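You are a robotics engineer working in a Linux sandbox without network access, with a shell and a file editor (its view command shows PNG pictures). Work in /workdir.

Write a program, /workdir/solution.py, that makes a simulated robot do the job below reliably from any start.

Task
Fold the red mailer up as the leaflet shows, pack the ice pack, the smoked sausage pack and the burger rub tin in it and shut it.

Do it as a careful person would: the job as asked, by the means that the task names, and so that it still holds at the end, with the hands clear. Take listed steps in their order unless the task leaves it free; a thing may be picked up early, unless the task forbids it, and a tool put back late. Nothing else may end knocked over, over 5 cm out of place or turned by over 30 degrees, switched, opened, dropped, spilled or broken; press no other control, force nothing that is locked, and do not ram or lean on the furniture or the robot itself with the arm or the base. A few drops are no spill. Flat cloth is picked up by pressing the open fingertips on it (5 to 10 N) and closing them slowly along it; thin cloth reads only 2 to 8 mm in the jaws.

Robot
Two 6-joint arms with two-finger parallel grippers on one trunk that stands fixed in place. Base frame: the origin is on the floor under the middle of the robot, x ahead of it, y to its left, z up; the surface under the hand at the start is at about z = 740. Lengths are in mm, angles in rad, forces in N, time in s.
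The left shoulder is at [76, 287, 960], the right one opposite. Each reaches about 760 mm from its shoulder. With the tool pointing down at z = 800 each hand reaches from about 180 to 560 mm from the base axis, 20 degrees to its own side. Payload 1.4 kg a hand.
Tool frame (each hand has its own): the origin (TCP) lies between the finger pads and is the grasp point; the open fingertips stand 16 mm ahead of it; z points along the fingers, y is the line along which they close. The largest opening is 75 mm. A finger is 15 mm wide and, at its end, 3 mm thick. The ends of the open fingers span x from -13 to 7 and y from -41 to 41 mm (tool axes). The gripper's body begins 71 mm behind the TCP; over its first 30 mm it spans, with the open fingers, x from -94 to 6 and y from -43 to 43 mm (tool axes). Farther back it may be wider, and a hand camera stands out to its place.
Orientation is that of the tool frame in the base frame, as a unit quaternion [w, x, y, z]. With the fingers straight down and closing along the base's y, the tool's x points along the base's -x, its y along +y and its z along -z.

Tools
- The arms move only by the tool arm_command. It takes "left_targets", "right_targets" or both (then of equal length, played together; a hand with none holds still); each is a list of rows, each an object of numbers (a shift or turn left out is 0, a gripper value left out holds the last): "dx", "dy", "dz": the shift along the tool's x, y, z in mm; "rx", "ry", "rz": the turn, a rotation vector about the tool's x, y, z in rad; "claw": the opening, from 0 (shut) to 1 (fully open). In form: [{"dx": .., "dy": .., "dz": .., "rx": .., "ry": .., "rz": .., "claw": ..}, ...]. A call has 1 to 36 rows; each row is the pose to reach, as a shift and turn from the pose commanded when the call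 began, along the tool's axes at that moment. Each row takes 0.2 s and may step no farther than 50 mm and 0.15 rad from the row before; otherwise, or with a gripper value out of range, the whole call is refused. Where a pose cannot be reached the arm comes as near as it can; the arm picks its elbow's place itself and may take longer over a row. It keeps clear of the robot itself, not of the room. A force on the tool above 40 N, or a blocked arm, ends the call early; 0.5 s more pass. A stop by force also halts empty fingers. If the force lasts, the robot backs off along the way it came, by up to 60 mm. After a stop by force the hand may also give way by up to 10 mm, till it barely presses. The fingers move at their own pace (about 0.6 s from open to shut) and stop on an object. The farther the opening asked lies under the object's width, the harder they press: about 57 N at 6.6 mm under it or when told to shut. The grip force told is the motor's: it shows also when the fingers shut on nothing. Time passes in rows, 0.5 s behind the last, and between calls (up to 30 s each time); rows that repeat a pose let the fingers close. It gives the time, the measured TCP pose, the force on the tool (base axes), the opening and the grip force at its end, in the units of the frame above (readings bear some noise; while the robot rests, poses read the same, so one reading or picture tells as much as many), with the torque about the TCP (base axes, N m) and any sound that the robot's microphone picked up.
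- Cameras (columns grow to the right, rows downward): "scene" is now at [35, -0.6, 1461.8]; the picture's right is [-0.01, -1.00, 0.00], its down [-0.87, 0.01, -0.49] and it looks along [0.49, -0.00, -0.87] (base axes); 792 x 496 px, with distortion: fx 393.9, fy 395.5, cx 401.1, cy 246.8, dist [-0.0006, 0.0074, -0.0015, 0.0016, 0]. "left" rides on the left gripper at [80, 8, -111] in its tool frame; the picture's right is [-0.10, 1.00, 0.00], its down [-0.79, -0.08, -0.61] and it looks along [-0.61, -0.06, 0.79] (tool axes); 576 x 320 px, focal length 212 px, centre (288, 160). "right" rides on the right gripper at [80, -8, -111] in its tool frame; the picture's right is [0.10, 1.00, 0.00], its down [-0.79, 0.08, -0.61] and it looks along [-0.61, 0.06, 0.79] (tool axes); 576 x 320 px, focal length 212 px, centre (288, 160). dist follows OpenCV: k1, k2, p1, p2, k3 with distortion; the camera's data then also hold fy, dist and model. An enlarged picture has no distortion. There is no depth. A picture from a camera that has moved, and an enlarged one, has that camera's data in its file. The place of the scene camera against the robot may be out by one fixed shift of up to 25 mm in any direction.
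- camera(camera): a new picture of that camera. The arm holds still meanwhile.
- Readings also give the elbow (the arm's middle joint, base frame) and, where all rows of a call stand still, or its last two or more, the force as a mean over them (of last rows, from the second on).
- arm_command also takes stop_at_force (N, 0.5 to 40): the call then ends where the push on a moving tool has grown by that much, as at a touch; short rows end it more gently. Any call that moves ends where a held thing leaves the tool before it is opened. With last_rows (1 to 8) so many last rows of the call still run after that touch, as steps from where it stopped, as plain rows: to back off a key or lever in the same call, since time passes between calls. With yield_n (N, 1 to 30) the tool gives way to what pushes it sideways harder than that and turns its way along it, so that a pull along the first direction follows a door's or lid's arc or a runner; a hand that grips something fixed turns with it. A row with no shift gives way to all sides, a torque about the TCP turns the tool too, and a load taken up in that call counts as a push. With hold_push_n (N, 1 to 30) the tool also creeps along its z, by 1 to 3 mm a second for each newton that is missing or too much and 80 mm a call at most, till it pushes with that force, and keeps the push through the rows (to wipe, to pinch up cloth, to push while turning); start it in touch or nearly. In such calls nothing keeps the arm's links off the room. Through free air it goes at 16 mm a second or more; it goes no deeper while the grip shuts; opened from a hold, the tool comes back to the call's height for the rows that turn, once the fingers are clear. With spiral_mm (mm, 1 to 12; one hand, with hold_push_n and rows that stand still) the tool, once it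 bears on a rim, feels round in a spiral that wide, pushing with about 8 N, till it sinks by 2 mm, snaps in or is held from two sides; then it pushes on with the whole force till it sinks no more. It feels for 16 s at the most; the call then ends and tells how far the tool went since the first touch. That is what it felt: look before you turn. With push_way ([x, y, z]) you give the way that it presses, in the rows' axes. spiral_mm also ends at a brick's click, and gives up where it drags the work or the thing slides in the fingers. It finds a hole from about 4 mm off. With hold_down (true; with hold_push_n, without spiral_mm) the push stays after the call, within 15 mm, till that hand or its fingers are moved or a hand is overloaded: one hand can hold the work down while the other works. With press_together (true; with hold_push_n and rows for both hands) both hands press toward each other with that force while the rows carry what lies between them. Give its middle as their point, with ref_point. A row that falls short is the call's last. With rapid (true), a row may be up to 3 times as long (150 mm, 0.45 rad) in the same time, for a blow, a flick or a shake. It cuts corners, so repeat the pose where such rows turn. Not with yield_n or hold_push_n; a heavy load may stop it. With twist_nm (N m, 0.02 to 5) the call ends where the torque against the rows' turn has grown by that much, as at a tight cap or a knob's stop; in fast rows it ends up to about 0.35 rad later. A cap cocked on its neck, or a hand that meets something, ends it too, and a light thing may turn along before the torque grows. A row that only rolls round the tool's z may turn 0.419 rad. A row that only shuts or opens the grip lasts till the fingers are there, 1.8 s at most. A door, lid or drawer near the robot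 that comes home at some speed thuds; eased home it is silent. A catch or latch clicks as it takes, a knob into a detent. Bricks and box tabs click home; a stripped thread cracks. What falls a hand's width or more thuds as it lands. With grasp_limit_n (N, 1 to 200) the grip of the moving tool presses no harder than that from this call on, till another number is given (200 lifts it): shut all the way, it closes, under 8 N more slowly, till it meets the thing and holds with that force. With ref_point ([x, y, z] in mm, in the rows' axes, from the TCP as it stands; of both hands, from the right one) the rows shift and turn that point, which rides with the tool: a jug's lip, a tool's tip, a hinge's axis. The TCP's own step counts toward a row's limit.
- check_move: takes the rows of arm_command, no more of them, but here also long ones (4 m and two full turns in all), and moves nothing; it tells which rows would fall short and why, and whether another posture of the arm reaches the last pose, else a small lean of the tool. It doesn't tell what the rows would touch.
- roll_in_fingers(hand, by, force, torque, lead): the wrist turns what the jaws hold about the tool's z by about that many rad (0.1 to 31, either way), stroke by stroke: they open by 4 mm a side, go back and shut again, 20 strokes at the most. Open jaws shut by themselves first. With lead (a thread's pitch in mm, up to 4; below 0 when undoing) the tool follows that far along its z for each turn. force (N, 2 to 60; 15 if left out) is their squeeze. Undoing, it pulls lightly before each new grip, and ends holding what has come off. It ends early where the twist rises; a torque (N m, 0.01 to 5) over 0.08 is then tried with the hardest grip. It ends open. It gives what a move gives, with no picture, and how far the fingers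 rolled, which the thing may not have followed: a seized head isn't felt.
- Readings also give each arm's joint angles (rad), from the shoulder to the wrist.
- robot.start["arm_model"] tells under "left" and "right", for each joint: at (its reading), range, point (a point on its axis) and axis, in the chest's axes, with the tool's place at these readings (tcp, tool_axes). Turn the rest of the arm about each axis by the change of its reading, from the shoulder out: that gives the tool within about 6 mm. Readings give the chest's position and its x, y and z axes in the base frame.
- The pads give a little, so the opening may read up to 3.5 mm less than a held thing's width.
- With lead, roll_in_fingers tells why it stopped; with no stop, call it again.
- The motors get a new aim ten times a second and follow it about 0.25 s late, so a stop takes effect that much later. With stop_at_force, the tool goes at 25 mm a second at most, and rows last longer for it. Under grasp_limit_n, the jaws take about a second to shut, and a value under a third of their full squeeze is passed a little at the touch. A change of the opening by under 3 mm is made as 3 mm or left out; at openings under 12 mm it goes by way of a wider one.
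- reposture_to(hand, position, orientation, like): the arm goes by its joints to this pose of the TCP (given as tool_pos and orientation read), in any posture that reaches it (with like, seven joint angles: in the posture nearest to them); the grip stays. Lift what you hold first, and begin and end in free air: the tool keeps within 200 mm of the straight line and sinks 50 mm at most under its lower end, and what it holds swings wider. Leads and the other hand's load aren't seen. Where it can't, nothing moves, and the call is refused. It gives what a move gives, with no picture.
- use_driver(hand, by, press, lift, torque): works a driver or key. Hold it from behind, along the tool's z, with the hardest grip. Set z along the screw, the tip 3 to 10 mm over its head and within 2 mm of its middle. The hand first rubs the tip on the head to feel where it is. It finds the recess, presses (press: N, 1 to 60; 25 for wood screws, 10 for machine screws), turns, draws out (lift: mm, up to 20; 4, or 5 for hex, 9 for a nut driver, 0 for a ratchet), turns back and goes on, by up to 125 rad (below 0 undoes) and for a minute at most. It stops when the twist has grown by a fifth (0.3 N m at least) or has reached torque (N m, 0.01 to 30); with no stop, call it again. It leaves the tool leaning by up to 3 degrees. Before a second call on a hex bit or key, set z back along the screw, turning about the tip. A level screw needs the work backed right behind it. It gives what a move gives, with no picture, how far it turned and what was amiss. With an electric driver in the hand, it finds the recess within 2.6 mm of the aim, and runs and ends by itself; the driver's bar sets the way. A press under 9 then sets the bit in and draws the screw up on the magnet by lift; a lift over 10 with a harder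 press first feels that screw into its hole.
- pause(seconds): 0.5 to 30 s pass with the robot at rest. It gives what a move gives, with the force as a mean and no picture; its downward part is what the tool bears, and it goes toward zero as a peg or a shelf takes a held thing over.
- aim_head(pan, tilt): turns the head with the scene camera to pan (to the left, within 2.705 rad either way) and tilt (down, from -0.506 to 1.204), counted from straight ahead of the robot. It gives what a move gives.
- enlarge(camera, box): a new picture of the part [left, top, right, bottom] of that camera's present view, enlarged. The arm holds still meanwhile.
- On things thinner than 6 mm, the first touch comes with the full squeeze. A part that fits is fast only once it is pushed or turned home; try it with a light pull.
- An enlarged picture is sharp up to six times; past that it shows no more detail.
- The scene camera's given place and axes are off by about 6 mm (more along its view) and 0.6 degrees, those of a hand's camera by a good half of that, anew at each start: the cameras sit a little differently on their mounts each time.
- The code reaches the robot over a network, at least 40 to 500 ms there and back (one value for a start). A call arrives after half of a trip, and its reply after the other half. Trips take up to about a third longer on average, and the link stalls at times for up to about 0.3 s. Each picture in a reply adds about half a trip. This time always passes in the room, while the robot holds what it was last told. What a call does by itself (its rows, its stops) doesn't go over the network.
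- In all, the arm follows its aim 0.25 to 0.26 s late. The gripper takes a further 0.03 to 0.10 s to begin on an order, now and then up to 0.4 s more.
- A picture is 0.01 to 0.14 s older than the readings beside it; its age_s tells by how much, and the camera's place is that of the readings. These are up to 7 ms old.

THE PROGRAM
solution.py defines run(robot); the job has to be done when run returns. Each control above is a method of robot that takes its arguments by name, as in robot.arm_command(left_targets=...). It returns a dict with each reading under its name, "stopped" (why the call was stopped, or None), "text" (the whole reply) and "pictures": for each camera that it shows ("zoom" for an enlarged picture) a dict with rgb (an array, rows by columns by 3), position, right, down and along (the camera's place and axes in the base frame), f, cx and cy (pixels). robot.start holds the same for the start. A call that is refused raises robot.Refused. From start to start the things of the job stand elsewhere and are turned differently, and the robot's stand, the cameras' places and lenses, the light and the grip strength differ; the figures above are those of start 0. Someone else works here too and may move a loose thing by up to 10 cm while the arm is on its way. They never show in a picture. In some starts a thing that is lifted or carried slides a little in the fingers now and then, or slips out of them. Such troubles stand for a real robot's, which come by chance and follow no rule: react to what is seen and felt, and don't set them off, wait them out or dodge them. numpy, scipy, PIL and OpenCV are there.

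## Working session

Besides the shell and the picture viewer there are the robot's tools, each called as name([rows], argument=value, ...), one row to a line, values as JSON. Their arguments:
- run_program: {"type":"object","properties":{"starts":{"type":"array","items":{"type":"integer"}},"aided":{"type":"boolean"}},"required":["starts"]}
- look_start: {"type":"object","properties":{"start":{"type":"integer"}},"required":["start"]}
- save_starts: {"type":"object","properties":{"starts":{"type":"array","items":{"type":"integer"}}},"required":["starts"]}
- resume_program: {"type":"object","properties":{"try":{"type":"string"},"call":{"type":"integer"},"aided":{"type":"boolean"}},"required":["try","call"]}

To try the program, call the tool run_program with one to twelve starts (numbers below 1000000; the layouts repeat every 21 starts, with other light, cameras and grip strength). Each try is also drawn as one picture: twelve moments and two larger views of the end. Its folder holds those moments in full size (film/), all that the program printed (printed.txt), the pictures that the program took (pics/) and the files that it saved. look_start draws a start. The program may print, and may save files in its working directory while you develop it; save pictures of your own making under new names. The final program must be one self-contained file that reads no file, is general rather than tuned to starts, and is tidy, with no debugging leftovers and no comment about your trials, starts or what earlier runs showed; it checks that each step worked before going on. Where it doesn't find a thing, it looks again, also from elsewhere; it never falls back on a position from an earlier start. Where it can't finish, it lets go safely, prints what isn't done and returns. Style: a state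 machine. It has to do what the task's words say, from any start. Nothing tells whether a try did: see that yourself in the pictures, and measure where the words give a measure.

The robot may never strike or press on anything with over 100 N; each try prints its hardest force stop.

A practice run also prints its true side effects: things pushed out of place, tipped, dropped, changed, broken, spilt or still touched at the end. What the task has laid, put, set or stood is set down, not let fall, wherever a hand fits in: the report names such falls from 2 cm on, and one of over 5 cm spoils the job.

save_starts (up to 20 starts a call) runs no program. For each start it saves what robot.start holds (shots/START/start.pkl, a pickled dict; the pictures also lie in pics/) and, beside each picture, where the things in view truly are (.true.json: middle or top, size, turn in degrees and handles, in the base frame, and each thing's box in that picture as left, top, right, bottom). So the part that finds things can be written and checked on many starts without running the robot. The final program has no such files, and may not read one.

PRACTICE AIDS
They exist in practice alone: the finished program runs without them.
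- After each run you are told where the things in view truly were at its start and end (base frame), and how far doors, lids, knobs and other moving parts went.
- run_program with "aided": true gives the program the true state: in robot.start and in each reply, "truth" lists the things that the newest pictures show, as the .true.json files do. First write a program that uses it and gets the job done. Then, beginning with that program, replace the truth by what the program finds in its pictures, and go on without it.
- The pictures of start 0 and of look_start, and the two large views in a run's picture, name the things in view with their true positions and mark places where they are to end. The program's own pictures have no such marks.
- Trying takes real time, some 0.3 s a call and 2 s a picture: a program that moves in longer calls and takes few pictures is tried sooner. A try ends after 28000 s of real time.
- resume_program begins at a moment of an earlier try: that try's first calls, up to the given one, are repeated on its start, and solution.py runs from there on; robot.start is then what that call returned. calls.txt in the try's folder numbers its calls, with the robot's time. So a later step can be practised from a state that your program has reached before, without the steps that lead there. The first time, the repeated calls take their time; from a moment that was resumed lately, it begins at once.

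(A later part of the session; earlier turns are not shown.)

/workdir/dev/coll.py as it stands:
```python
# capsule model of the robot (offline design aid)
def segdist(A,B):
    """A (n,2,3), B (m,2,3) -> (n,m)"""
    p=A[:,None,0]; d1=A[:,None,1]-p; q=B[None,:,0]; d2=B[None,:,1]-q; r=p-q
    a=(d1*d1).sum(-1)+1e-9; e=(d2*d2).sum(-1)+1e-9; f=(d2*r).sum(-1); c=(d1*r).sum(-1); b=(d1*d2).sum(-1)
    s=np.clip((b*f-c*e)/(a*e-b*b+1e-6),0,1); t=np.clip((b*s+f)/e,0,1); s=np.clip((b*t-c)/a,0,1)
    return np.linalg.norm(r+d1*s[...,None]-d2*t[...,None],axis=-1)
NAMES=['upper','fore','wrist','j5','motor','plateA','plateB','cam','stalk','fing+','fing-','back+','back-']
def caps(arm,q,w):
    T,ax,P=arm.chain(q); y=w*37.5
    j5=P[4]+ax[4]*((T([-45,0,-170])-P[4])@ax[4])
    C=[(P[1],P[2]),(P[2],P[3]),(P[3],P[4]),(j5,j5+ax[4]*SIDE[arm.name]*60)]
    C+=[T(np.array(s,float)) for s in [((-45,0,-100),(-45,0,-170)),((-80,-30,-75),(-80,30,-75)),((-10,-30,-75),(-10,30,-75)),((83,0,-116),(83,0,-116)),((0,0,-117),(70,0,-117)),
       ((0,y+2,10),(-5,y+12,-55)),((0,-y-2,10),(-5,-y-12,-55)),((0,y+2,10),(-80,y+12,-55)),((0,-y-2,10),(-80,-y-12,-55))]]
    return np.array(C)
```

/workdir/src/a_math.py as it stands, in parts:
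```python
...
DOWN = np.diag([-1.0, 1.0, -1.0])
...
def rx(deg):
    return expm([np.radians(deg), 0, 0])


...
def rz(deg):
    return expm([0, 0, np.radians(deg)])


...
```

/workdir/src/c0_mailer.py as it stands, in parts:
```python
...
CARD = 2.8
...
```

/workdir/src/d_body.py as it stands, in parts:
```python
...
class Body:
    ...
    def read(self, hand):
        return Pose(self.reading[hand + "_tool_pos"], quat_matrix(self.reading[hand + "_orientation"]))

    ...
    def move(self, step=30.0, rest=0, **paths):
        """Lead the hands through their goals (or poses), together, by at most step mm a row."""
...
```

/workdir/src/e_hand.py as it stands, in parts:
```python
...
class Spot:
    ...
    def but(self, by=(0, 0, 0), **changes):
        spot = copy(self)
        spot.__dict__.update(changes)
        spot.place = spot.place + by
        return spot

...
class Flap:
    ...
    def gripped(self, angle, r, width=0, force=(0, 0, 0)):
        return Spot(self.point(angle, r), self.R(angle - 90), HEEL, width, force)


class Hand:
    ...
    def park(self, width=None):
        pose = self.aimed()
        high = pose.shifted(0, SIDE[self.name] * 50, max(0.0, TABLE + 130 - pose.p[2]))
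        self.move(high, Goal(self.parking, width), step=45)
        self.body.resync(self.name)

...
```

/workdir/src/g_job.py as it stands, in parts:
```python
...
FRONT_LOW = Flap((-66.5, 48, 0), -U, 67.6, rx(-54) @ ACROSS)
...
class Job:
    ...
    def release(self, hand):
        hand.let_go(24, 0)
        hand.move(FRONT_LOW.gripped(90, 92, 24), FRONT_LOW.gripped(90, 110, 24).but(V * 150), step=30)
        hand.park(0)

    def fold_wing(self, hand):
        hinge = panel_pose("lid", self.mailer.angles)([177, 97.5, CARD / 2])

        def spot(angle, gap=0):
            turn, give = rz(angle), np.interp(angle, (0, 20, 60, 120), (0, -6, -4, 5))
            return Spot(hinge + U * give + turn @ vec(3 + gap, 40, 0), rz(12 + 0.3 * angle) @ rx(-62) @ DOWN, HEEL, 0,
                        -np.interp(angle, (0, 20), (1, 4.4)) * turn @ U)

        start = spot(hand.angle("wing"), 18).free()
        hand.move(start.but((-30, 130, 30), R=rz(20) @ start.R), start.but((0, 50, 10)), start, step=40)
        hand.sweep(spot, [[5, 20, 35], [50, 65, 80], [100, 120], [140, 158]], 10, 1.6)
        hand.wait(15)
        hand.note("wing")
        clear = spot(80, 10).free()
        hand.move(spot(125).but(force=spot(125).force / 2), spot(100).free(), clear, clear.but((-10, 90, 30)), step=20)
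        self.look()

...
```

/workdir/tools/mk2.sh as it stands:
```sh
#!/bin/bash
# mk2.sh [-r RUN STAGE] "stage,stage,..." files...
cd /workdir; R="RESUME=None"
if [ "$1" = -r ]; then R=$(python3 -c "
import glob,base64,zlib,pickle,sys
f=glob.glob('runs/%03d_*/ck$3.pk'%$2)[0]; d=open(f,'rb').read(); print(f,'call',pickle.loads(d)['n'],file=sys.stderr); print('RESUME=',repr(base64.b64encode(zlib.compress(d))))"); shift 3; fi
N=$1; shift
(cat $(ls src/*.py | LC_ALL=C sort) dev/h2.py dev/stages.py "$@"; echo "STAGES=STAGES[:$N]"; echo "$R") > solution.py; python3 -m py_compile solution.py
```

```bash
cd /workdir; cat src/e_hand.py src/d_body.py
```

```text
# ---------------------------------------------------------------- a hand at the mailer

TIP = vec(0, 0, 16)                 # between the fingertips, in the tool's frame
HEEL = vec(6, 0, 16)                # the fingertips' corner on the camera's side
PALM = vec(6, 0, -71)               # the palm's edge on the camera's side
ACROSS = rz(-90) @ DOWN             # fingers down, closing along U, camera outward


class Spot:
    """The tool's point `at` on a place of the mailer's frame, with the tool's axes, opening and push."""

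    def __init__(self, place, R, at=TIP, width=None, force=(0, 0, 0), lever=None):
        self.place, self.R, self.at = vec(*place), R, vec(*at)
        self.width, self.force, self.lever = width, vec(*force), lever

    def but(self, by=(0, 0, 0), **changes):
        spot = copy(self)
        spot.__dict__.update(changes)
        spot.place = spot.place + by
        return spot

    def free(self, by=(0, 0, 0), **changes):
        return self.but(by, force=np.zeros(3), **changes)

    def drawn_back(self, length, **changes):
        return self.free(-self.R[:, 2] * length, **changes)


class Flap:
    """A panel that turns about a crease, with the tool's axes that point at it when it stands upright."""

    def __init__(self, hinge, out, length, R):
        self.hinge, self.out, self.length, self.upright = vec(*hinge), out, length, R
        self.axis = np.cross(out, UP)
        self.inward = -np.sign(R[:, 1] @ out)

    def R(self, turn):
        return expm(self.axis * np.radians(turn)) @ self.upright

    def way(self, angle):
        return self.out * cosd(angle) + UP * sind(angle)

    def point(self, angle, r=None):
        return self.hinge + UP * CARD / 2 + self.way(angle) * (self.length if r is None else r)

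    def inner_tip(self, width):
        return TIP + V * self.inward * width / 2

    def outer_pad(self, width, depth):
        return HEEL - V * self.inward * width / 2 + depth * self.upright[2]

    def gripped(self, angle, r, width=0, force=(0, 0, 0)):
        return Spot(self.point(angle, r), self.R(angle - 90), HEEL, width, force)


class Hand:
    """One hand at work. Spots are given as for the left hand; the right hand mirrors them."""

    def __init__(self, body, mailer, name):
        self.body, self.mailer, self.name = body, mailer, name
        self.mirror = np.diag([1.0, SIDE[name], 1.0])
        self.parking = Pose([230, SIDE[name] * 470, 1000], rz(-SIDE[name] * 20) @ DOWN)

    def goal(self, spot):
        M, frame = self.mirror, self.mailer.pose
        R = M @ spot.R @ M
        return Goal(frame * Pose(M @ spot.place - R @ M @ spot.at, R), spot.width, frame.R @ M @ spot.force,
                    M @ (spot.at if spot.lever is None else spot.lever))

    def place(self, at=TIP):
        return self.mirror @ self.mailer.pose.inv()(self.body.pose(self.name)(self.mirror @ at))

    def angle(self, panel):
        return self.mailer.angles[self.name + " " + panel]

    def width(self):
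        return self.body.width(self.name)

    def aimed(self):
        return self.body.goal[self.name].pose

    def move(self, *spots, step=20, rest=0, **options):
        goals = [self.goal(s) if isinstance(s, Spot) else s for s in spots]
        return self.body.move(step, rest, **{self.name: goals}, **options)

    def wait(self, rows):
        self.move(self.body.goal[self.name], rest=rows)

    def jaws(self, width, rest=2, **options):
        goal = copy(self.body.goal[self.name])
        goal.width = width
        self.move(goal, rest=rest, **options)

    def settle(self):
        self.body.settle(**{self.name: self.aimed()})

    def let_go(self, width, back, lean=0):
        """Take the push off, open, and draw back along the fingers."""
        pose = self.aimed()
        self.move(pose, step=12)
        self.jaws(width)
        self.move(Pose(pose.p - pose.R[:, 2] * back, ry(-lean) @ pose.R), step=25)

    def park(self, width=None):
        pose = self.aimed()
        high = pose.shifted(0, SIDE[self.name] * 50, max(0.0, TABLE + 130 - pose.p[2]))
        self.move(high, Goal(self.parking, width), step=45)
        self.body.resync(self.name)

    def sweep(self, path, legs, step=14, most=2.0, tries=3):
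        """Push a panel along path(angle); the soft arm's lag tells how much more or less force that takes."""
        gain, arm = 1.0, self.body.arm[self.name]
        for k, leg in enumerate(legs + [legs[-1][-1:]] * tries):
            spots = [path(angle) for angle in leg]
            self.move(*[s.but(force=s.force * gain) for s in spots], step=step)
            end = spots[-1]
            lag = (end.place - self.place(end.at)) @ unit(end.force)
            self.note("sweep %d lag %.1f f %.1f" % (leg[-1], lag, gain * np.linalg.norm(end.force)), end.at)
            if k >= len(legs) - 1 and lag < 1.5:
                break
            point = self.body.pose(self.name)(self.mirror @ end.at)
            levers = self.mailer.pose.R @ self.mirror @ unit(end.force) @ arm.jacobian(self.body.joints(self.name), point)[1][:3]
            give = (levers ** 2 / Arm.STIFFNESS).sum()
            gain = np.clip(gain + 0.8 * lag / give / np.linalg.norm(end.force), 0.4, most)
        return lag

    def stroke(self, flap, angle, top, press=20, squeeze=12):
        """Bend a flat flap up: one fingertip stands behind its crease, the other catches its edge and rolls up."""
        at, middle, start = flap.inner_tip(75), flap.inner_tip(8), flap.R(-2)
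        spot = Spot(flap.hinge + flap.out * min(-3, flap.length * cosd(angle) - 71) + UP * 2.3, start, at, 75)
        above = [spot.but(UP * 90)] if self.place(at)[2] > 70 else []
        self.move(*above, spot.but(UP * (9 + flap.length * sind(angle))), step=40)
        self.settle()
        self.move(spot, spot.but(force=-UP * 9, lever=middle), step=8)
        self.move(spot.but(at=flap.inner_tip(37 + flap.length * cosd(angle) / 2), width=30, force=-UP * 9, lever=middle),
                  step=6, rest=3, grasp_limit_n=7)
        at = flap.inner_tip(self.width())
        self.note("shut", at)
        spot = Spot(self.place(at), start, at, 30, -UP * press, middle)
        self.move(spot, step=6)
        self.move(spot.but(width=26, force=spot.force - flap.out * squeeze * 0.2), step=6, rest=2, grasp_limit_n=squeeze)
        spot = spot.but(width=26, force=spot.force - flap.out * squeeze * 0.4, lever=None)
        self.move(spot.but(R=flap.R(3)), spot.but(R=flap.R(top + 2)), step=10, rest=15)
        self.note("top", at)
        self.move(spot.but(R=flap.R(top + 2), width=75), spot.but(R=flap.R(top), width=75, force=-UP * 3), step=10, rest=2)
        spot = spot.free(at=flap.inner_tip(75), width=75)
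        self.move(spot.but(UP * 25, R=flap.R(top * 0.9)), spot.but(UP * 60 + flap.out * 5, R=flap.R(5)))

    def grab(self, flap, angle, turn):
        """Take a raised flap by its faces, righting it as the jaws shut. Gives the fingertips' distance from the crease."""
        R, depth = flap.R(turn), min(24, (flap.point(angle)[2] - 5) / cosd(turn))

        def jam(a):
            return 3 + depth / np.tan(np.radians(a - turn))

        wide = jam(angle) + 16
        spot = Spot(flap.point(angle), R, flap.outer_pad(wide, depth), wide)
        self.move(spot.but(flap.way(turn) * 5).drawn_back(depth + 20), step=30)
        self.settle()
        self.move(spot.but(flap.way(turn) * 5), spot, step=10)
        self.move(spot.but(at=flap.outer_pad(jam(angle), depth), width=0), step=10, rest=1, grasp_limit_n=15)
        self.note("jam")
        self.move(*[Spot(flap.point(a), R, flap.outer_pad(jam(a), depth), 0, -UP * 2)
                    for a in np.linspace(angle, 90 + turn, 7)[1:]], step=10, rest=2, grasp_limit_n=30)
        self.note("grab")
        return flap.length - depth


# ---------------------------------------------------------------- moving and looking

class Goal:
    """A pose of the tool, its opening in mm, and the force with which its point `at` pushes there."""

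    def __init__(self, pose, width=None, force=(0, 0, 0), at=(0, 0, 0)):
        self.pose, self.width = pose, width
        self.wrench = np.r_[force, np.cross(pose.R @ at, force)].astype(float)


class Body:
    """The robot, moved by the tools' true poses."""

    def __init__(self, robot):
        self.robot = robot
        self.reading = robot.start
        self.arm = {h: Arm(h, robot.start) for h in HANDS}
        self.command = {h: self.read(h) for h in HANDS}
        self.posture = {h: self.joints(h) for h in HANDS}
        self.goal = {h: Goal(self.pose(h), self.width(h)) for h in HANDS}
        self.clicks = 0
        self.adrift = set()
        self.head_turn, self.head_shift = np.eye(3), np.zeros(3)

    def read(self, hand):
        return Pose(self.reading[hand + "_tool_pos"], quat_matrix(self.reading[hand + "_orientation"]))

    def joints(self, hand):
        return np.array(self.reading[hand + "_joint angles"])[JOINTS]

    def pose(self, hand):
        return self.arm[hand].true_pose(self.joints(hand), self.read(hand))

    def width(self, hand):
        return self.reading[hand + "_grip_width"]

    def recalibrate(self, hand):
        arm = self.arm[hand]
        arm.calibrate()
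        self.goal[hand].pose = arm.true_pose(self.posture[hand], self.command[hand])

    def move(self, step=30.0, rest=0, **paths):
        """Lead the hands through their goals (or poses), together, by at most step mm a row."""
        options = {k: paths.pop(k) for k in list(paths) if k not in HANDS}
        paths = {h: p if isinstance(p, list) else [p] for h, p in paths.items()}
        rows, now, q = {h: [] for h in paths}, dict(self.goal), dict(self.posture)
        for leg in range(max(map(len, paths.values()))):
            ends = {h: p[min(leg, len(p) - 1)] for h, p in paths.items()}
            ends = {h: copy(e) if isinstance(e, Goal) else Goal(e) for h, e in ends.items()}
            ways = {h: ends[h].pose.minus(now[h].pose) for h in paths}
            count = max(max(np.linalg.norm(w[:3]) / step, np.linalg.norm(w[3:]) / min(0.12, step / 100),
                            np.linalg.norm(ends[h].wrench[:3] - now[h].wrench[:3]) / 5) for h, w in ways.items())
            count = max(1, int(np.ceil(count)))
            for h, end in ends.items():
                if end.width is None:
                    end.width = now[h].width
                for t in np.arange(1, count + 1) / count:
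                    between = Goal(now[h].pose.moved(ways[h] * t), now[h].width + (end.width - now[h].width) * t)
                    between.wrench = now[h].wrench + (end.wrench - now[h].wrench) * t
                    aim, q[h] = self.arm[h].aim(between.pose, q[h], between.wrench)
                    rows[h].append((aim, q[h], between))
                now[h] = end
        rows = {h: r + r[-1:] * rest for h, r in self.refined(rows).items()}
        total = len(next(iter(rows.values())))
        return all(self.send({h: r[first:first + 36] for h, r in rows.items()}, options) for first in range(0, total, 36))

    def refined(self, rows):
        """The rows, with more of them wherever a step would be too long for the robot."""
        last, fine = dict(self.command), {h: [] for h in rows}
        for together in zip(*rows.values()):
            ways = {h: row[0].minus(last[h]) for h, row in zip(rows, together)}
            count = int(max(max(np.linalg.norm(w[:3]) / 48, np.linalg.norm(w[3:]) / 0.145) for w in ways.values())) + 1
            for h, (aim, q, goal) in zip(rows, together):
                fine[h] += [(last[h].moved(ways[h] * k / count), q, goal) for k in range(1, count + 1)]
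                last[h] = aim
        return fine

    def row(self, hand, pose, width):
        local = self.command[hand].inv() * pose
        row = dict(zip(("dx", "dy", "dz", "rx", "ry", "rz"), map(float, np.r_[local.p, logm(local.R)])))
        return dict(row, claw=float(np.clip(width / 75, 0, 1)))

    def reaches(self, hand, poses, spare=6):
        """Whether the open hand can go through these poses, with some degrees to spare in every joint."""
        arm, q, rows = self.arm[hand], MID_POSTURE, []
        try:
            for pose in poses:
                aim, q = arm.aim(pose, q, np.zeros(6))
                if min((q - arm.limits[:, 0]).min(), (arm.limits[:, 1] - q).min(), q[2] - 0.4) < np.radians(spare):
                    return False
                rows.append(self.row(hand, aim, 75))
        except OutOfReach:
            return False
        return "short" not in self.robot.check_move(**{hand + "_targets": rows})["text"]

    def send(self, rows, options):
        targets = {h + "_targets": [self.row(h, pose, goal.width) for pose, _, goal in poses] for h, poses in rows.items()}
        verdict = self.robot.check_move(**targets)["text"]
        if "short" in verdict:
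            raise OutOfReach(verdict)
        self.reading = self.robot.arm_command(**targets, **options)
        short = self.reading["stopped"] or "out of reach" in self.reading["text"]
        self.clicks += self.reading["text"].partition("heard")[2].split("\n")[0].count("click")
        for h, poses in rows.items():
            self.command[h], self.posture[h], self.goal[h] = poses[-1]
        if short:
            self.adrift = set(HANDS)
            held = {h: self.goal[h] for h in HANDS if h not in rows}
            for h in HANDS:
                self.command[h], self.posture[h] = self.read(h), self.joints(h)
                self.goal[h] = Goal(self.pose(h), self.goal[h].width)
            if held:
                self.move(10, **held, **{h: self.goal[h] for h in rows})
        return not short

    def resync(self, hand):
        """After a stop the robot's aim is known only roughly: set it anew. The hand has to be in free air."""
        if hand in self.adrift:
            pose = self.command[hand]
            self.reading = self.robot.reposture_to(
                hand=hand, position=pose.p.tolist(), orientation=np.roll(Rotation.from_matrix(pose.R).as_quat(), 1).tolist(),
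                like=self.reading[hand + "_joint angles"])
            self.adrift.discard(hand)

    def settle(self, **goals):
        """Take out what the joints' friction leaves between the free hands and their goals."""
        for _ in range(3):
            misses = {h: g.minus(self.pose(h)) for h, g in goals.items()}
            misses = {h: m for h, m in misses.items() if np.linalg.norm(m[:3]) > 1.5}
            if not misses:
                return
            self.move(**{h: self.goal[h].pose.shifted(np.clip(0.7 * m[:3], -6, 6)) for h, m in misses.items()})

    def scene(self, around=None):
        """A picture of the scene camera, enlarged on the given points if any."""
        if around is None:
            picture = self.robot.camera(camera="scene")["pictures"]["scene"]
        else:
            pixels = self.whole.project(np.asarray(around, float))
            size = np.array(self.whole.rgb.shape[1::-1])
            low, high = np.clip(pixels.min(0) - 8, 0, size - 40), np.clip(pixels.max(0) + 8, 40, size)
            picture = self.robot.enlarge(camera="scene", box=[int(v) for v in np.r_[low, high]])["pictures"]["zoom"]
        view = View.of(picture)
        view.pose = Pose(view.pose.p + self.head_shift, view.pose.R @ self.head_turn)
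        if around is None:
            self.whole = view
        return view

    def hand_view(self, hand):
        """A picture of a hand's camera, at the camera's true pose."""
        view = View.of(self.robot.camera(camera=hand)["pictures"][hand])
        mount = self.read(hand).inv() * view.pose
        view = view.at(self.pose(hand) * self.arm[hand].true_mount(mount))
        view.mount = mount
        return view
```

View /tmp/a.png

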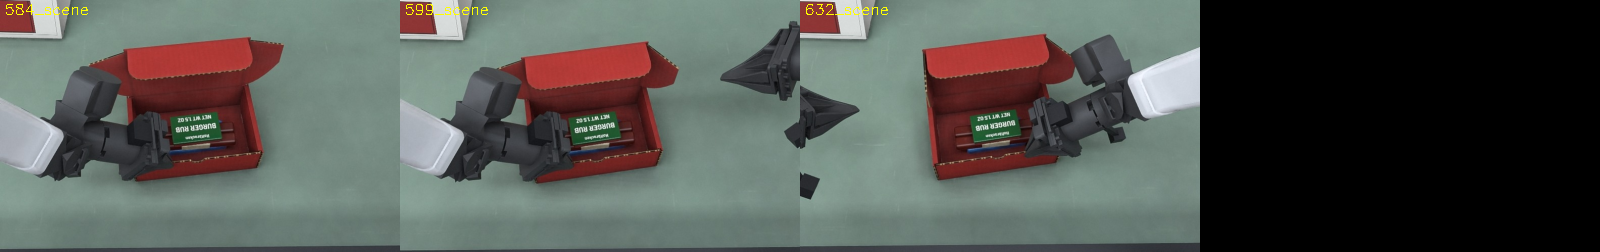

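```bash
cd /workdir; cat dev/h2.py dev/stages.py dev/dry2.py; cat src/a_math.py src/b_arm.py src/c0_mailer.py
```

```text
import json, pickle, time, traceback, base64, zlib, sys
np.set_printoptions(precision=1, suppress=True, linewidth=220)
LOG = open('log.txt', 'w')
def say(*a): print(*a, file=LOG, flush=True)
TN={'front':'front wall','back':'back wall','lid':'lid','tuck':'tuck flap'}
for _h in HANDS: TN.update({_h+' front ear':_h+' front ear',_h+' back ear':_h+' back ear',_h+' outer':_h+' outer wall',_h+' top':_h+' wall top',_h+' inner':_h+' inner wall',_h+' wing':_h+' lid wing'})
def short(n): return ''.join(w[0].upper() for w in n.split()[:-1])+n.split()[-1]
class Spy:
    def __init__(s, robot):
        s._r = robot; s.start = robot.start; s.Refused = robot.Refused; s.T = {}; s.n = 0; s.clock = 0; s.new={}; s.said={}; s.note(robot.start)
    def note(s, r):
        if r.get('truth'): s.new = {t['name'].replace('red mailer ', ''): t for t in r['truth']}; s.T.update(s.new)
        s.clock = r.get('clock', s.clock)
    def __getattr__(s, name):
        f = getattr(s._r, name)
        def g(**k):
            s.n += 1; r = f(**k); s.note(r)
            if r.get('stopped'): say('  STOP', s.n, r['stopped'])
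            extra = [l for l in r['text'].split('\n') if 'sound' in l or 'heard' in l or 'of reach' in l]
            if extra: say('  TEXT', s.n, extra)
            return r
        return g
    def angles(s): return {k:s.T[t]['now'] for k,t in TN.items() if t in s.T}
    def box(s): m=s.T['red mailer']; return Pose([*m['centre'][:2],740],rz(m['yaw']+90))
    def changes(s):
        if 'red mailer' not in s.T: return ''
        m=s.T['red mailer']; now={short(k):round(v) for k,v in s.angles().items()}; out=[]
            if abs(v-s.said.get(k,0))>=2: out.append('%s=%d'%(k,v)); s.said[k]=v
        p=np.array([*m['centre'],m['yaw']+90,m.get('tilt') or 0])
        if np.abs(p-s.said.get('@',0)).max()>=1.5: out.append('@%d,%d,%d,%d t%d'%tuple(p)); s.said['@']=p
        for k in ('ice pack','smoked sausage pack','burger rub tin'):
            if k in s.T:
                t=s.T[k]; p=np.array([*t['centre'],t['yaw'],t.get('tilt') or 0])
                if np.abs(p-s.said.get(k,0)).max()>=2.5: out.append(k[:3]+'@%d,%d,%d,%d t%d'%tuple(p)); s.said[k]=p
        return ' '.join(out)
def save(name, view): cv2.imwrite(name + '.jpg', view.rgb[..., ::-1], [cv2.IMWRITE_JPEG_QUALITY, 92])
def plain(o,seen=None):
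    if isinstance(o,dict): return {k:plain(v) for k,v in o.items() if k not in('robot','pictures','truth') and not (k in('body','mailer') and 'mirror' in o)}
    if isinstance(o,(list,tuple)): return type(o)(plain(v) for v in o)
    if isinstance(o,View): return {'__c':'View',**plain(dict(o.__dict__,rgb=np.zeros_like(o.rgb) if o.rgb is not None else None))}
    if type(o).__name__ in globals() and hasattr(o,'__dict__'): return {'__c':type(o).__name__,**plain(o.__dict__)}
    return o
def unplain(o):
    if isinstance(o,dict):
        d={k:unplain(v) for k,v in o.items() if k!='__c'}
        if '__c' not in o: return d
        c=globals()[o['__c']]; r=c.__new__(c); r.__dict__.update(d); return r
    if isinstance(o,(list,tuple)): return type(o)(unplain(v) for v in o)
    return o
def fmt(v): return ','.join('%.0f'%a for a in v)
def hand_note(s,tag,at=TIP):
    b=s.body; M=s.mirror; g=M@s.mailer.pose.inv()(s.aimed()(M@at)); p=s.place(at)
    say(b.robot.n,s.name[0],tag,'at',fmt(p),'err',fmt(p-g),'F',fmt(M@s.mailer.pose.R.T@b.reading[s.name+'_wrist_force']),'w%.0f/%.0f'%(s.width(),b.reading[s.name+'_grasp_force']),'|',b.robot.changes())
Hand.note=hand_note
def true_look(s,hand=None,*a,**k):
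    r=s.robot; m=s.mailer
    v=s.body.scene(m.pose([[-150,-260,0],[-150,260,0],[200,260,0],[200,-260,0],[70,0,270]])); save('%03d_scene'%r.n,v); n=r.n
    m.angles.update(r.angles()); true=s.off*r.box()
    pickle.dump((plain(v.pose),v.f,v.centre,plain(true),m.angles,r.T['red mailer'],{h:(plain(s.body.pose(h)),s.body.width(h)) for h in HANDS}),open('%03d_scene.pkl'%n,'wb'))
    if abs(r.T['red mailer'].get('tilt') or 0)<4: m.pose=true
    say(n,'look',r.changes())
Job.look=true_look
def true_item(s,item):
    t=s.robot.T[item.name]; item.pose=s.off*Pose([*t['centre'][:2],t['foot_top_z'][0]],rz(t['yaw']))
Job.look_for=true_item
def quick(s):
    b=s.body
    b.move(45,left=s.left.parking,right=s.right.parking)
    b.robot.aim_head(pan=0.,tilt=1.08)
    v=b.scene(); box,sc=search_blank(v)
    v=b.scene(box(EDGE_POINTS)); cam,cov,cnt=fit_blank(v,box)
    turn=logm(cam.R@v.pose.R.T)[2]; fix=Pose(v.pose.p*[1,1,0],rz(-np.degrees(turn)))*Pose(-cam.p*[1,1,0],np.eye(3))
    box,cam=fix*box,fix*cam
    b.head_shift=cam.p-v.pose.p; b.head_turn=v.pose.R.T@cam.R; b.whole.pose=cam
    for h in HANDS:
        b.arm[h].terms=np.array(TERMS[h]); b.goal[h].pose=b.arm[h].true_pose(b.posture[h],b.command[h])
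    s.mailer.pose=box; s.off=box*s.robot.box().inv()
Job.quick=quick
def run(robot):
    try:
        if RESUME:
            d=pickle.loads(zlib.decompress(base64.b64decode(RESUME))); j=unplain(d['x']); j.robot=j.body.robot=Spy(robot); j.robot.n=d['n']; j.robot.T=d['T']; j.robot.changes()
            for h in (j.left,j.right): h.body,h.mailer=j.body,j.mailer
            j.body.__dict__.setdefault('clicks',0); j.body.__dict__.setdefault('adrift',set()); j.__dict__.setdefault('items',make_items())
        else: j=Job(Spy(robot)); j.stage=0
        while j.stage<len(STAGES):
            name,*a=STAGES[j.stage].split(); getattr(j,name)(*[getattr(j,h) for h in a]); j.stage+=1
            pickle.dump({'x':plain(j),'n':j.robot.n,'T':j.robot.T},open('ck%d.pk'%j.stage,'wb')); say('==',name,'ck',j.stage,'call',j.robot.n,'t',j.robot.clock)
    except Exception: say([l.strip()[-40:] for l in traceback.format_exc().split('\n') if 'line' in l][1:4],traceback.format_exc().split('\n')[-2][:400])
STAGES='quick,lift_front,grip_front,carry,crease_back,first_ear,raise_back,second_ear,lift_side right,change_hands,left_ears,lift_side left,clamp,flatten_wing right,raise_side right,roll_side right,lock_side right,unclamp left,raise_side left,roll_side left,lock_side left,leave_sides,pack,hold_front left,fold_tuck,fold_wing right,release left,hold_front right,fold_wing left,release right,lower_lid,shut'.split(',')
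# offline dry run: python3 dev/dry2.py "x y yaw" first last [extra files]
import sys,pickle,glob,os
os.chdir('/tmp'); W='/workdir/'
for f in sorted(glob.glob(W+'src/*.py'))+[W+'dev/h2.py',W+'dev/stages.py',W+'dev/coll.py',W+'dev/chk.py']+[W+a for a in sys.argv[4:]]: exec(compile(open(f).read(),f[9:],'exec'))
RAD=np.array([45,45,45,40,30,14,12,15,8,7,8,5,5.])
START=pickle.load(open(W+'shots/5/start.pkl','rb'))
class Dummy:
    n=0;clock=0;T={};start=START
    def __getattr__(s,k): return lambda **a: {'text':''}
_B=Body
class Body(_B):
    def __init__(s,r):
        _B.__init__(s,r); s.worst={}; s.rows=0; s.calls=0
    def pose(s,h): return s.goal[h].pose if hasattr(s,'goal') else _B.pose(s,h)
    def joints(s,h): return s.posture[h] if hasattr(s,'goal') else _B.joints(s,h)
    def width(s,h): return s.goal[h].width if hasattr(s,'goal') else 75
    def note(s,k,v,info):
        if v<s.worst.get(k,(1e9,))[0]: s.worst[k]=(v,info)
    def send(s,rows,o):
        n=len(next(iter(rows.values()))); s.rows+=n; s.calls+=1; s.reading=dict(s.reading,text='heard: click',stopped=None)
        for i in range(n):
            for h,r in rows.items(): s.command[h],s.posture[h],s.goal[h]=r[i]
            C={h:caps(s.arm[h],s.posture[h],s.goal[h].width/75) for h in HANDS}
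            d=segdist(C['left'],C['right'])-RAD[:,None]-RAD; k=d.argmin(); s.note('arms',d.min(),NAMES[k//13]+'/'+NAMES[k%13])
            for h in rows:
                a,q=s.arm[h],s.posture[h]; lim=a.limits.copy(); lim[2,0]=np.radians(25)
                m=np.degrees(np.minimum(q-lim[:,0],lim[:,1]-q)); s.note('joint',m.min(),h[0]+str(m.argmin()+1))
                P=C[h][2:,0,None]+(C[h][2:,1]-C[h][2:,0])[:,None]*np.linspace(0,1,5)[:,None]
                d=np.hypot(np.maximum(P[...,0]-165,0),np.maximum(np.abs(P[...,2]-833)-36,0)).min(1)-RAD[2:]; s.note('body',d.min(),h[0]+NAMES[2+d.argmin()])
                G=caps(a,a.ik(s.goal[h].pose,q,False)[0],s.goal[h].width/75); d=G[:9,:,2].min(1)-RAD[:9]-740; s.note('table',d.min(),h[0]+NAMES[d.argmin()])
                y=s.goal[h].width/2+24; d=s.goal[h].pose(np.array([[a_,b_*y,c_] for a_,c_ in((6,-60),(-95,-55),(-55,-35)) for b_ in(1,-1)]))[:,2].min()-740; s.note('table',d,h[0]+'knuckle')
                if WATCH:
                    s.note('armlid',arm_clear(a,q,J.mailer.pose,J.mailer.angles),h[0])
                    for nme,(d,part) in clear(J.mailer.pose.inv()*s.goal[h].pose,s.goal[h].width,J.mailer.angles).items():
                        if nme!='table' and any(w in nme for w in WATCH): s.note(short(nme),d,h[0]+part)
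        return True
WATCH=os.environ.get('WATCH','').split(',') if os.environ.get('WATCH') else []
def rep(tag):
    b=J.body; lim={'arms':30,'body':10,'joint':6,'table':15}
    t=' '.join('%s=%d(%s)%s'%(k,v,i,'!!' if v<lim.get(k,0) else '') for k,(v,i) in b.worst.items() if v<lim.get(k,0)+12)
    if t: print('  ',tag,t)
    b.worst={}
Hand.note=lambda s,tag,*a: rep(s.name[0]+' '+tag)
Job.look=lambda s,*a,**k: rep('look')
AFTER={'lift_front':{'front':22},'grip_front':{'front':70},'crease_back':{'back':24,'front':88},'raise_back':{'back':58,'right wing':18},'first_ear':{'right front ear':86},'second_ear':{'right back ear':86,'back':57},'clamp':{'back':90},'left_ears':{'left back ear':86,'left front ear':86}}
for h in HANDS: AFTER['lift_side '+h]={h+' inner':22}; AFTER['raise_side '+h]={h+' inner':50,h+' outer':53}; AFTER['lock_side '+h]={h+' inner':95,h+' outer':90,h+' top':85}; AFTER['fold_wing '+h]={h+' wing':93}
AFTER['flatten_wing right']={'right wing':0}; AFTER['fold_tuck']={'tuck':79}; AFTER['lower_lid']={'lid':50,'tuck':110}
IT={'ice pack':(523,-243,84),'smoked sausage pack':(309,390,0),'burger rub tin':(394,-354,-58)}
Job.look_for=lambda s,i: setattr(i,'pose',Pose([*IT[i.name][:2],740],rz(IT[i.name][2])))
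for pose in sys.argv[1].split(','):
    bx,by,ba=map(float,pose.split()); J=Job(Dummy()); J.mailer.pose=Pose([bx,by,740],rz(ba)); J.body.move(45,left=J.left.parking,right=J.right.parking); J.body.worst={}; print('box',pose)
    for i,st in enumerate(STAGES[:int(sys.argv[3])]):
        if i>=int(sys.argv[2]):
            name,*a=st.split(); r0=J.body.rows
            try: getattr(J,name)(*[getattr(J,h) for h in a]); rep('end'); print(i,st,J.body.rows-r0)
            except OutOfReach as e: print('  FAIL',st,e,[l.strip()[-40:] for l in traceback.format_exc().split('\n') if 'src/' in l][:2]); break
        J.mailer.angles.update(AFTER.get(st,{}))
from copy import copy

import cv2
import numpy as np
from scipy.ndimage import gaussian_filter, map_coordinates
from scipy.spatial.transform import Rotation

TABLE = 740.0                 # height of the work top
HANDS = ("left", "right")
SIDE = {"left": 1, "right": -1}
DOWN = np.diag([-1.0, 1.0, -1.0])


# ---------------------------------------------------------------- rotations

def vec(*a):
    return np.array(a, float)


def unit(v):
    v = np.asarray(v, float)
    return v / np.linalg.norm(v)


def expm(w):
    return cv2.Rodrigues(np.asarray(w, float))[0]


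def logm(R):
    return Rotation.from_matrix(R).as_rotvec()


def rx(deg):
    return expm([np.radians(deg), 0, 0])


def ry(deg):
    return expm([0, np.radians(deg), 0])


def rz(deg):
    return expm([0, 0, np.radians(deg)])


def sind(deg):
    return np.sin(np.radians(deg))


def cosd(deg):
    return np.cos(np.radians(deg))


def wrap(deg, period=360.0):
    return (deg + period / 2) % period - period / 2


def quat_matrix(q):
    return Rotation.from_quat([q[1], q[2], q[3], q[0]]).as_matrix()


class Pose:
    """A rigid frame: place p and axes R."""

    def __init__(self, p, R):
        self.p, self.R = np.asarray(p, float), np.asarray(R, float)

    def __mul__(self, other):
        return Pose(self.p + self.R @ other.p, self.R @ other.R)

    def __call__(self, points):
        return np.asarray(points, float) @ self.R.T + self.p

    def inv(self):
        return Pose(-self.R.T @ self.p, self.R.T)

    def shifted(self, *d):
        return Pose(self.p + np.ravel(d), self.R)

    def moved(self, x):
        """Shifted by x[:3] and turned by x[3:] about its own origin, in the outer axes."""
        return Pose(self.p + x[:3], expm(x[3:]) @ self.R)

    def minus(self, other):
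        return np.r_[self.p - other.p, logm(self.R @ other.R.T)]

    def yaw(self):
        return np.degrees(np.arctan2(self.R[1, 0], self.R[0, 0]))


# ---------------------------------------------------------------- arm model

JOINTS = [0, 1, 3, 4, 5, 6]
MID_POSTURE = vec(0.5, 0.9, 1.3, 0.7, 1.57, 0.0)


class OutOfReach(Exception):
    pass


class Arm:
    """Kinematics of one arm, and a model of how far it lies from its readings."""

    # spread of the error terms: joint offsets, joint gains, sag, camera mount, base shift
    SPREAD = np.r_[np.radians([2, 4, 4, 4, 3, 3]), np.radians([2, 1.5, 1.5, 1, 1, 1]),
                   np.radians([0.3, 0.4, 0.6, 0.6]), [3, 3, 3], np.radians([0.4] * 3), [18, 18, 3]]
    PLAY = np.radians([0.15, 0.12, 0.15, 0.25, 0.3, 0.3])
    STIFFNESS = vec(80, 80, 80, 10, 10, 10) * 1000      # N mm for each rad

    def __init__(self, name, start):
        model, chest = start["arm_model"][name], np.array(start["chest position"])
        self.name = name
        self.q0 = np.array(model["at"])[JOINTS]
        self.limits = np.array(model["range"])[JOINTS]
        self.points = np.array(model["point"])[JOINTS] + chest
        self.axes = np.array([unit(a) for a in np.array(model["axis"])[JOINTS]])
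        self.tool0 = Pose(np.array(model["tcp"]) + chest,
                          Rotation.from_matrix(np.array(model["tool_axes"]).T).as_matrix())
        self.base = self.points[0]
        self.terms = np.zeros(len(self.SPREAD))
        self.sightings = []
        self.tip_sightings = []

    def chain(self, q):
        R, t, axes, points = np.eye(3), np.zeros(3), [], []
        for axis, point, turn in zip(self.axes, self.points, q - self.q0):
            axes.append(R @ axis)
            points.append(R @ point + t)
            r = expm(axis * turn)
            t, R = t + R @ (point - r @ point), R @ r
        return Pose(t, R) * self.tool0, np.array(axes), np.array(points)

    def fk(self, q):
        return self.chain(q)[0]

    def jacobian(self, q, at=None):
        tool, axes, points = self.chain(q)
        at = tool.p if at is None else at
        return tool, np.vstack([np.cross(axes, at - points).T, axes.T])

    def ik(self, goal, q=MID_POSTURE, limited=True):
        """Joint angles for a pose, and how far (mm) they miss it."""
        q, weight = np.array(q, float), vec(1, 1, 1, 200, 200, 200)
        for _ in range(60):
            tool, J = self.jacobian(q)
            miss = np.r_[goal.p - tool.p, cv2.Rodrigues(goal.R @ tool.R.T)[0].ravel()] * weight
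            if np.linalg.norm(miss) < 0.05:
                break
            J = J * weight[:, None]
            step = np.linalg.solve(J.T @ J + 25 * np.eye(6), J.T @ miss)
            q += step * min(1.0, 0.4 / np.abs(step).max())
            if limited:
                q = np.clip(q, self.limits[:, 0], self.limits[:, 1])
        return q, np.linalg.norm(miss)

    def features(self, q):
        """The joints' errors are features(q) @ terms[:16]."""
        tool, axes, points = self.chain(q)
        masses = [(1.0, (points[1] + points[2]) / 2, 2), (1.0, (points[2] + points[3]) / 2, 3),
                  (0.4, points[4], 4), (0.4, points[5], 5), (0.6, tool([-35, 0, -85]), 6)]
        load = [sum(0.0098 * m * (axes[j][1] * (c - points[j])[0] - axes[j][0] * (c - points[j])[1])
                    for m, c, last in masses if j < last) for j in range(6)]
        return np.hstack([np.eye(6), np.diag(q - MID_POSTURE), np.diag(load)[:, 1:5]])

    def true_pose(self, q, read):
        """Where the tool really is, given the joint angles and the pose that it reads."""
        real = self.fk(q + self.features(q) @ self.terms[:16])
        return (real * self.fk(q).inv() * read).shifted(self.terms[22:25])

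    def aim(self, goal, q, wrench):
        """The pose to command, with its joint angles, so that the tool gets to goal and pushes with wrench."""
        real, miss = self.ik(goal.shifted(-self.terms[22:25]), q, limited=False)
        if miss > 3:
            raise OutOfReach("the %s arm is too short" % self.name)
        q = real.copy()
        for _ in range(2):
            q = real - self.features(q) @ self.terms[:16]
        q += wrench @ self.jacobian(real)[1] / self.STIFFNESS
        return self.fk(q), q

    def true_mount(self, mount):
        return mount.moved(self.terms[16:22])

    def calibrate(self):
        """Fit the error terms to the camera poses and the fingertips that were seen."""
        for round_ in range(5):
            A, b = np.diag(self.SPREAD ** -2.0), -self.terms / self.SPREAD ** 2
            for q, read, mount, seen, spread in self.sightings:
                tool, F = self.true_pose(q, read), self.features(q)
                camera = tool * self.true_mount(mount)
                J = self.jacobian(q + F @ self.terms[:16], camera.p - self.terms[22:25])[1]
                H = np.hstack([J @ F, np.kron(np.eye(2), tool.R), np.eye(6)[:, :3]])
                W = np.linalg.inv(spread + (J * self.PLAY ** 2) @ J.T)
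                miss = seen.minus(camera)
                if round_ > 1:
                    W = W / (1 + miss @ W @ miss / 15)
                A, b = A + H.T @ W @ H, b + H.T @ W @ miss
            for lens, mount, tips, pixels in self.tip_sightings:
                def project(x):
                    return lens.at(mount.moved(x)).project(tips).ravel()
                H = np.zeros((pixels.size, len(b)))
                H[:, 16:22] = slopes(project, self.terms[16:22], [0.1] * 3 + [1e-3] * 3)
                A, b = A + H.T @ H / 0.5, b + H.T @ (pixels.ravel() - project(self.terms[16:22])) / 0.5
            self.terms = self.terms + np.linalg.solve(A, b)


def slopes(f, x, steps):
    base = f(x)
    return np.stack([(f(x + h * e) - base) / h for h, e in zip(steps, np.eye(len(x)))], 1)


# ---------------------------------------------------------------- the mailer
# Mailer frame: origin in the middle of the floor, on the table; U to the lid, V to the left.

U, V, UP = np.eye(3)
CARD = 2.8


class Panel:
    """A flat piece of the blank that hangs on its parent by a crease."""

    def __init__(self, parent, hinge, out, outline):
        self.parent, self.hinge, self.out = parent, vec(*hinge, CARD / 2), out
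        self.axis = np.cross(out, UP)
        self.outline = np.array([(u, v, CARD / 2) for u, v in outline], float)

    def turned(self, angle):
        R = expm(self.axis * np.radians(angle))
        return Pose(self.hinge - R @ self.hinge, R)


def make_panels():
    def both_sides(half):
        return half + [(u, -v) for u, v in half[::-1] if v]

    panels = {
        "floor": Panel(None, (0, 0), U, both_sides([(-66.5, 108.2), (66.5, 108.2)])),
        "front": Panel("floor", (-66.5, 0), -U, both_sides([(-123.5, 0), (-127, 8), (-134.1, 11), (-134.1, 105), (-66.5, 105)])),
        "back": Panel("floor", (66.5, 0), U, both_sides([(66.5, 105), (134.9, 105)])),
        "lid": Panel("back", (134.9, 0), U, both_sides([(134.9, 97.5), (264.2, 97.5)])),
        "tuck": Panel("lid", (264.2, 0), U, both_sides([(264.2, 92.1), (303.7, 92.1), (312.1, 90.4), (319.3, 85.6),
                                                        (324, 78.4), (325.7, 70)]))}
    ear = [(70, 105), (70, 163), (74.5, 167.2), (116.7, 167.2), (130, 142), (132.7, 105)]
    wing = [(137.8, 97.5), (139.5, 107.5), (146, 120), (159.5, 134.3), (174, 145.5), (192, 155.8), (236.8, 155.8),
            (256.6, 97.5)]
    for hand, s in SIDE.items():
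        for name, parent, outline in (
                ("front ear", "front", [(-u, v) for u, v in ear]),
                ("back ear", "back", ear),
                ("outer", "floor", [(-67.9, 108.2), (-67.9, 176.2), (67.9, 176.2), (67.9, 108.2)]),
                ("top", hand + " outer", [(-66, 176.2), (-66, 183.1), (66, 183.1), (66, 176.2)]),
                ("inner", hand + " top", [(-63.5, 183.1), (-60.4, 248.8), (60.4, 248.8), (63.5, 183.1)]),
                ("wing", "lid", wing)):
            panels[hand + " " + name] = Panel(parent, (0, s * outline[0][1]), s * V, [(u, s * v) for u, v in outline])
    return panels


PANELS = make_panels()


def panel_pose(name, angles):
    """Takes points of the flat blank to where that panel holds them, with the creases at these angles."""
    panel = PANELS[name]
    own = panel.turned(angles.get(name, 0.0))
    return own if panel.parent is None else panel_pose(panel.parent, angles) * own
```

```bash
cd /workdir; cat dev/chk.py | head -60; python3 - <<'E'
import re
s=open('src/g_job.py').read()
s=s.replace('([177, 97.5, CARD / 2])','([192, 97.5, CARD / 2])')
s=s.replace('''        hand.move(FRONT_LOW.gripped(90, 92, 24), FRONT_LOW.gripped(90, 110, 24).but(V * 150), step=30)
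        hand.park(0)''','''        hand.move(FRONT_LOW.gripped(90, 92, 24), FRONT_LOW.gripped(90, 110, 24).but(V * 150, R=rx(-40) @ rz(-45) @ DOWN), step=30)
        hand.park(0)''')
open('src/g_job.py','w').write(s)
E
WATCH=tuck,lid,outer python3 dev/dry2.py "383 13 8" 23 32
```

```text
# clearance of the hand against the folded blank (box frame)
def _hand_cloud(w):
    P=[];N=[]
    def add(n,p): P.append(p); N.extend([n]*len(p))
    g=lambda *a: np.stack(np.meshgrid(*a,indexing='ij'),-1).reshape(-1,len(a))
    for sy,nm in((1,'+'),(-1,'-')):
        for z in np.arange(16,-61,-3.):
            x0=np.interp(-z,[-16,35,50,60],[-6,-55,-95,-95]); th=np.interp(-z,[-16,12,55],[3,7,24]); xs=np.r_[np.arange(x0,6,3.),6]
            add(('tip' if z>8 else 'fin')+nm,np.array([(x_,sy*(w/2+t),z) for x_ in xs for t in (0,th/2,th)]))
    add('plate',g(np.linspace(-95,6,20),np.linspace(-43,43,17),[-60,-67,-74,-81,-88]))
    a=np.linspace(0,6.28,24)
    add('motor',np.array([(-45+32*np.cos(t),32*np.sin(t),z) for t in a for z in np.arange(-88,-235,-7.)]))
    add('cam',g(np.linspace(68,98,5),np.linspace(-22,22,6),np.linspace(-131,-101,5))); add('cam',g(np.linspace(-10,70,12),[-10,10],[-124,-110]))
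    return np.vstack(P),np.array(N)
_HC={}
def clear(pose,w,angles,skip=(),near=25):
    """pose in the box frame -> {panel: (distance, part)}"""
    k=round(w)
    if k not in _HC: _HC[k]=_hand_cloud(k)
    P,N=_HC[k]; W=pose(P); out={}
    i=W[:,2].argmin(); out['table']=(W[i,2],N[i])
    for n,pn in PANELS.items():
        if n in skip: continue
        pp=panel_pose(n,angles)
        if abs(pp.R[2,2]-1)<1e-3 and pp.p[2]<1: continue
        L=pp.inv()(W); m=np.abs(L[:,2]-1.4)<near+2
        if not m.any(): continue
        L=L[m]; A=pn.outline[:,:2]; B=np.roll(A,-1,0); d=B-A; r=L[:,None,:2]-A
        t=np.clip((r*d).sum(2)/((d*d).sum(1)+1e-9),0,1); e=np.linalg.norm(r-t[...,None]*d,axis=2).min(1)
        cross=((A[:,1]>L[:,None,1])!=(B[:,1]>L[:,None,1]))&(L[:,None,0]<A[:,0]+(L[:,None,1]-A[:,1])*d[:,0]/(d[:,1]+1e-12)); ins=cross.sum(1)%2==1
        h=np.abs(L[:,2]-1.4); D=np.where(ins,h,np.hypot(e,h))-1.4
        D=np.where(ins&(h<2.6)&(np.char.find(N[m],'tip')<0),-e,D)
        i=D.argmin()
        if D[i]<near: out[n]=(D[i],N[m][i])
    return out
def short(n): return ''.join(w[0].upper() for w in n.split()[:-1])+n.split()[-1]
def show(c,near=15): return ' '.join('%s=%d(%s)'%(short(n),d,p) for n,(d,p) in sorted(c.items(),key=lambda t:t[1][0]) if d<near)
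def arm_cloud(arm,q):
    C=caps(arm,q,0); a=unit(C[3,1]-C[3,0]); e1=unit(np.cross(a,[.01,.02,1])); e2=np.cross(a,e1); t=np.linspace(0,6.283,16)[:,None]
    B=np.vstack([C[3,0]+a*s_+29*(e1*np.cos(t)+e2*np.sin(t)) for s_ in np.arange(30,91,6.)])
    P=np.vstack([a+(b-a)*np.linspace(0,1,12)[:,None] for a,b in C[1:3]])
    return np.vstack([P,B]),np.r_[np.repeat([42,42],12),np.full(len(B),3)]
def arm_clear(arm,q,box,angles,names=('lid','tuck','left wing','right wing')):
    P,R=arm_cloud(arm,q); W=box.inv()(P); out=1e9
    for n in names:
        L=panel_pose(n,angles).inv()(W); A=PANELS[n].outline[:,:2]; d=np.roll(A,-1,0)-A; r=L[:,None,:2]-A
        t=np.clip((r*d).sum(2)/((d*d).sum(1)+1e-9),0,1); e=np.linalg.norm(r-t[...,None]*d,axis=2).min(1)
        ins=np.array([cv2.pointPolygonTest(A.astype('f4'),(float(a),float(b)),False)>0 for a,b in L[:,:2]])
        out=min(out,(np.hypot(np.where(ins,0,e),L[:,2])-R).min())
        if (ins&(R==3)&(np.abs(L[:,2])<4)).any(): out=min(out,L[ins&(R==3),2].min()-3,-3) if L[ins&(R==3),2].mean()>0 else min(out,-L[ins&(R==3),2].max()-3)
    return out
box 383 13 8
   l holds joint=9(l4)
23 hold_front left 28
   r tuck held joint=7(r4) tuck=-11(rfin-)!!
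   r tuck bent tuck=3(rtip-)
   look joint=8(r4)
24 fold_tuck 108
   r sweep 35 lag 0.0 f 4.4 joint=6(r4)
   r sweep 158 lag -0.0 f 4.4 lid=4(rtip+) tuck=6(rplate)
   r wing lid=4(rtip+) tuck=6(rplate)
   look lid=11(rtip+)
25 fold_wing right 64
   end joint=8(l4)
26 release left 26
   r holds joint=11(r6)
27 hold_front right 33
   l sweep 35 lag 0.0 f 4.4 joint=7(l4)
   l sweep 158 lag -0.0 f 4.4 lid=4(ltip-) tuck=6(lplate)
   l wing lid=4(ltip-) tuck=6(lplate)
   look lid=11(ltip-)
28 fold_wing left 66
   end joint=8(r4)
29 release right 27
   l lower tuck=-11(lfin+)!!
   l lower tuck=-5(lfin+)!!
30 lower_lid 49
   l guide joint=7(r4) lid=-29(rfin+)!! tuck=-1(ltip+)!!
   l guide lid=-33(rfin+)!! tuck=-1(ltip+)!!
   l guide lid=-33(rfin+)!! tuck=-6(lfin+)!!
   l guide lid=-29(rfin+)!! tuck=0(lfin+)
   r lid joint=14(l3) lid=-27(rfin+)!! tuck=2(rfin+)
   r lid lid=-16(rfin+)!! tuck=2(rplate)
   r lid lid=-13(rfin+)!! tuck=0(rplate)!!
   r lid lid=-13(rfin+)!! tuck=-1(rplate)!!
   r lid lid=-11(rfin+)!! tuck=-1(rplate)!!
   r off lid=-21(rfin+)!! tuck=-1(rfin+)!!
   look joint=7(r4) lid=-28(rfin+)!! tuck=-9(rfin+)!!
31 shut 103
```

```bash
cd /workdir; tools/mk2.sh -r 51 25 32
```

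```text
runs/051_start5/ck25.pk call 584
```

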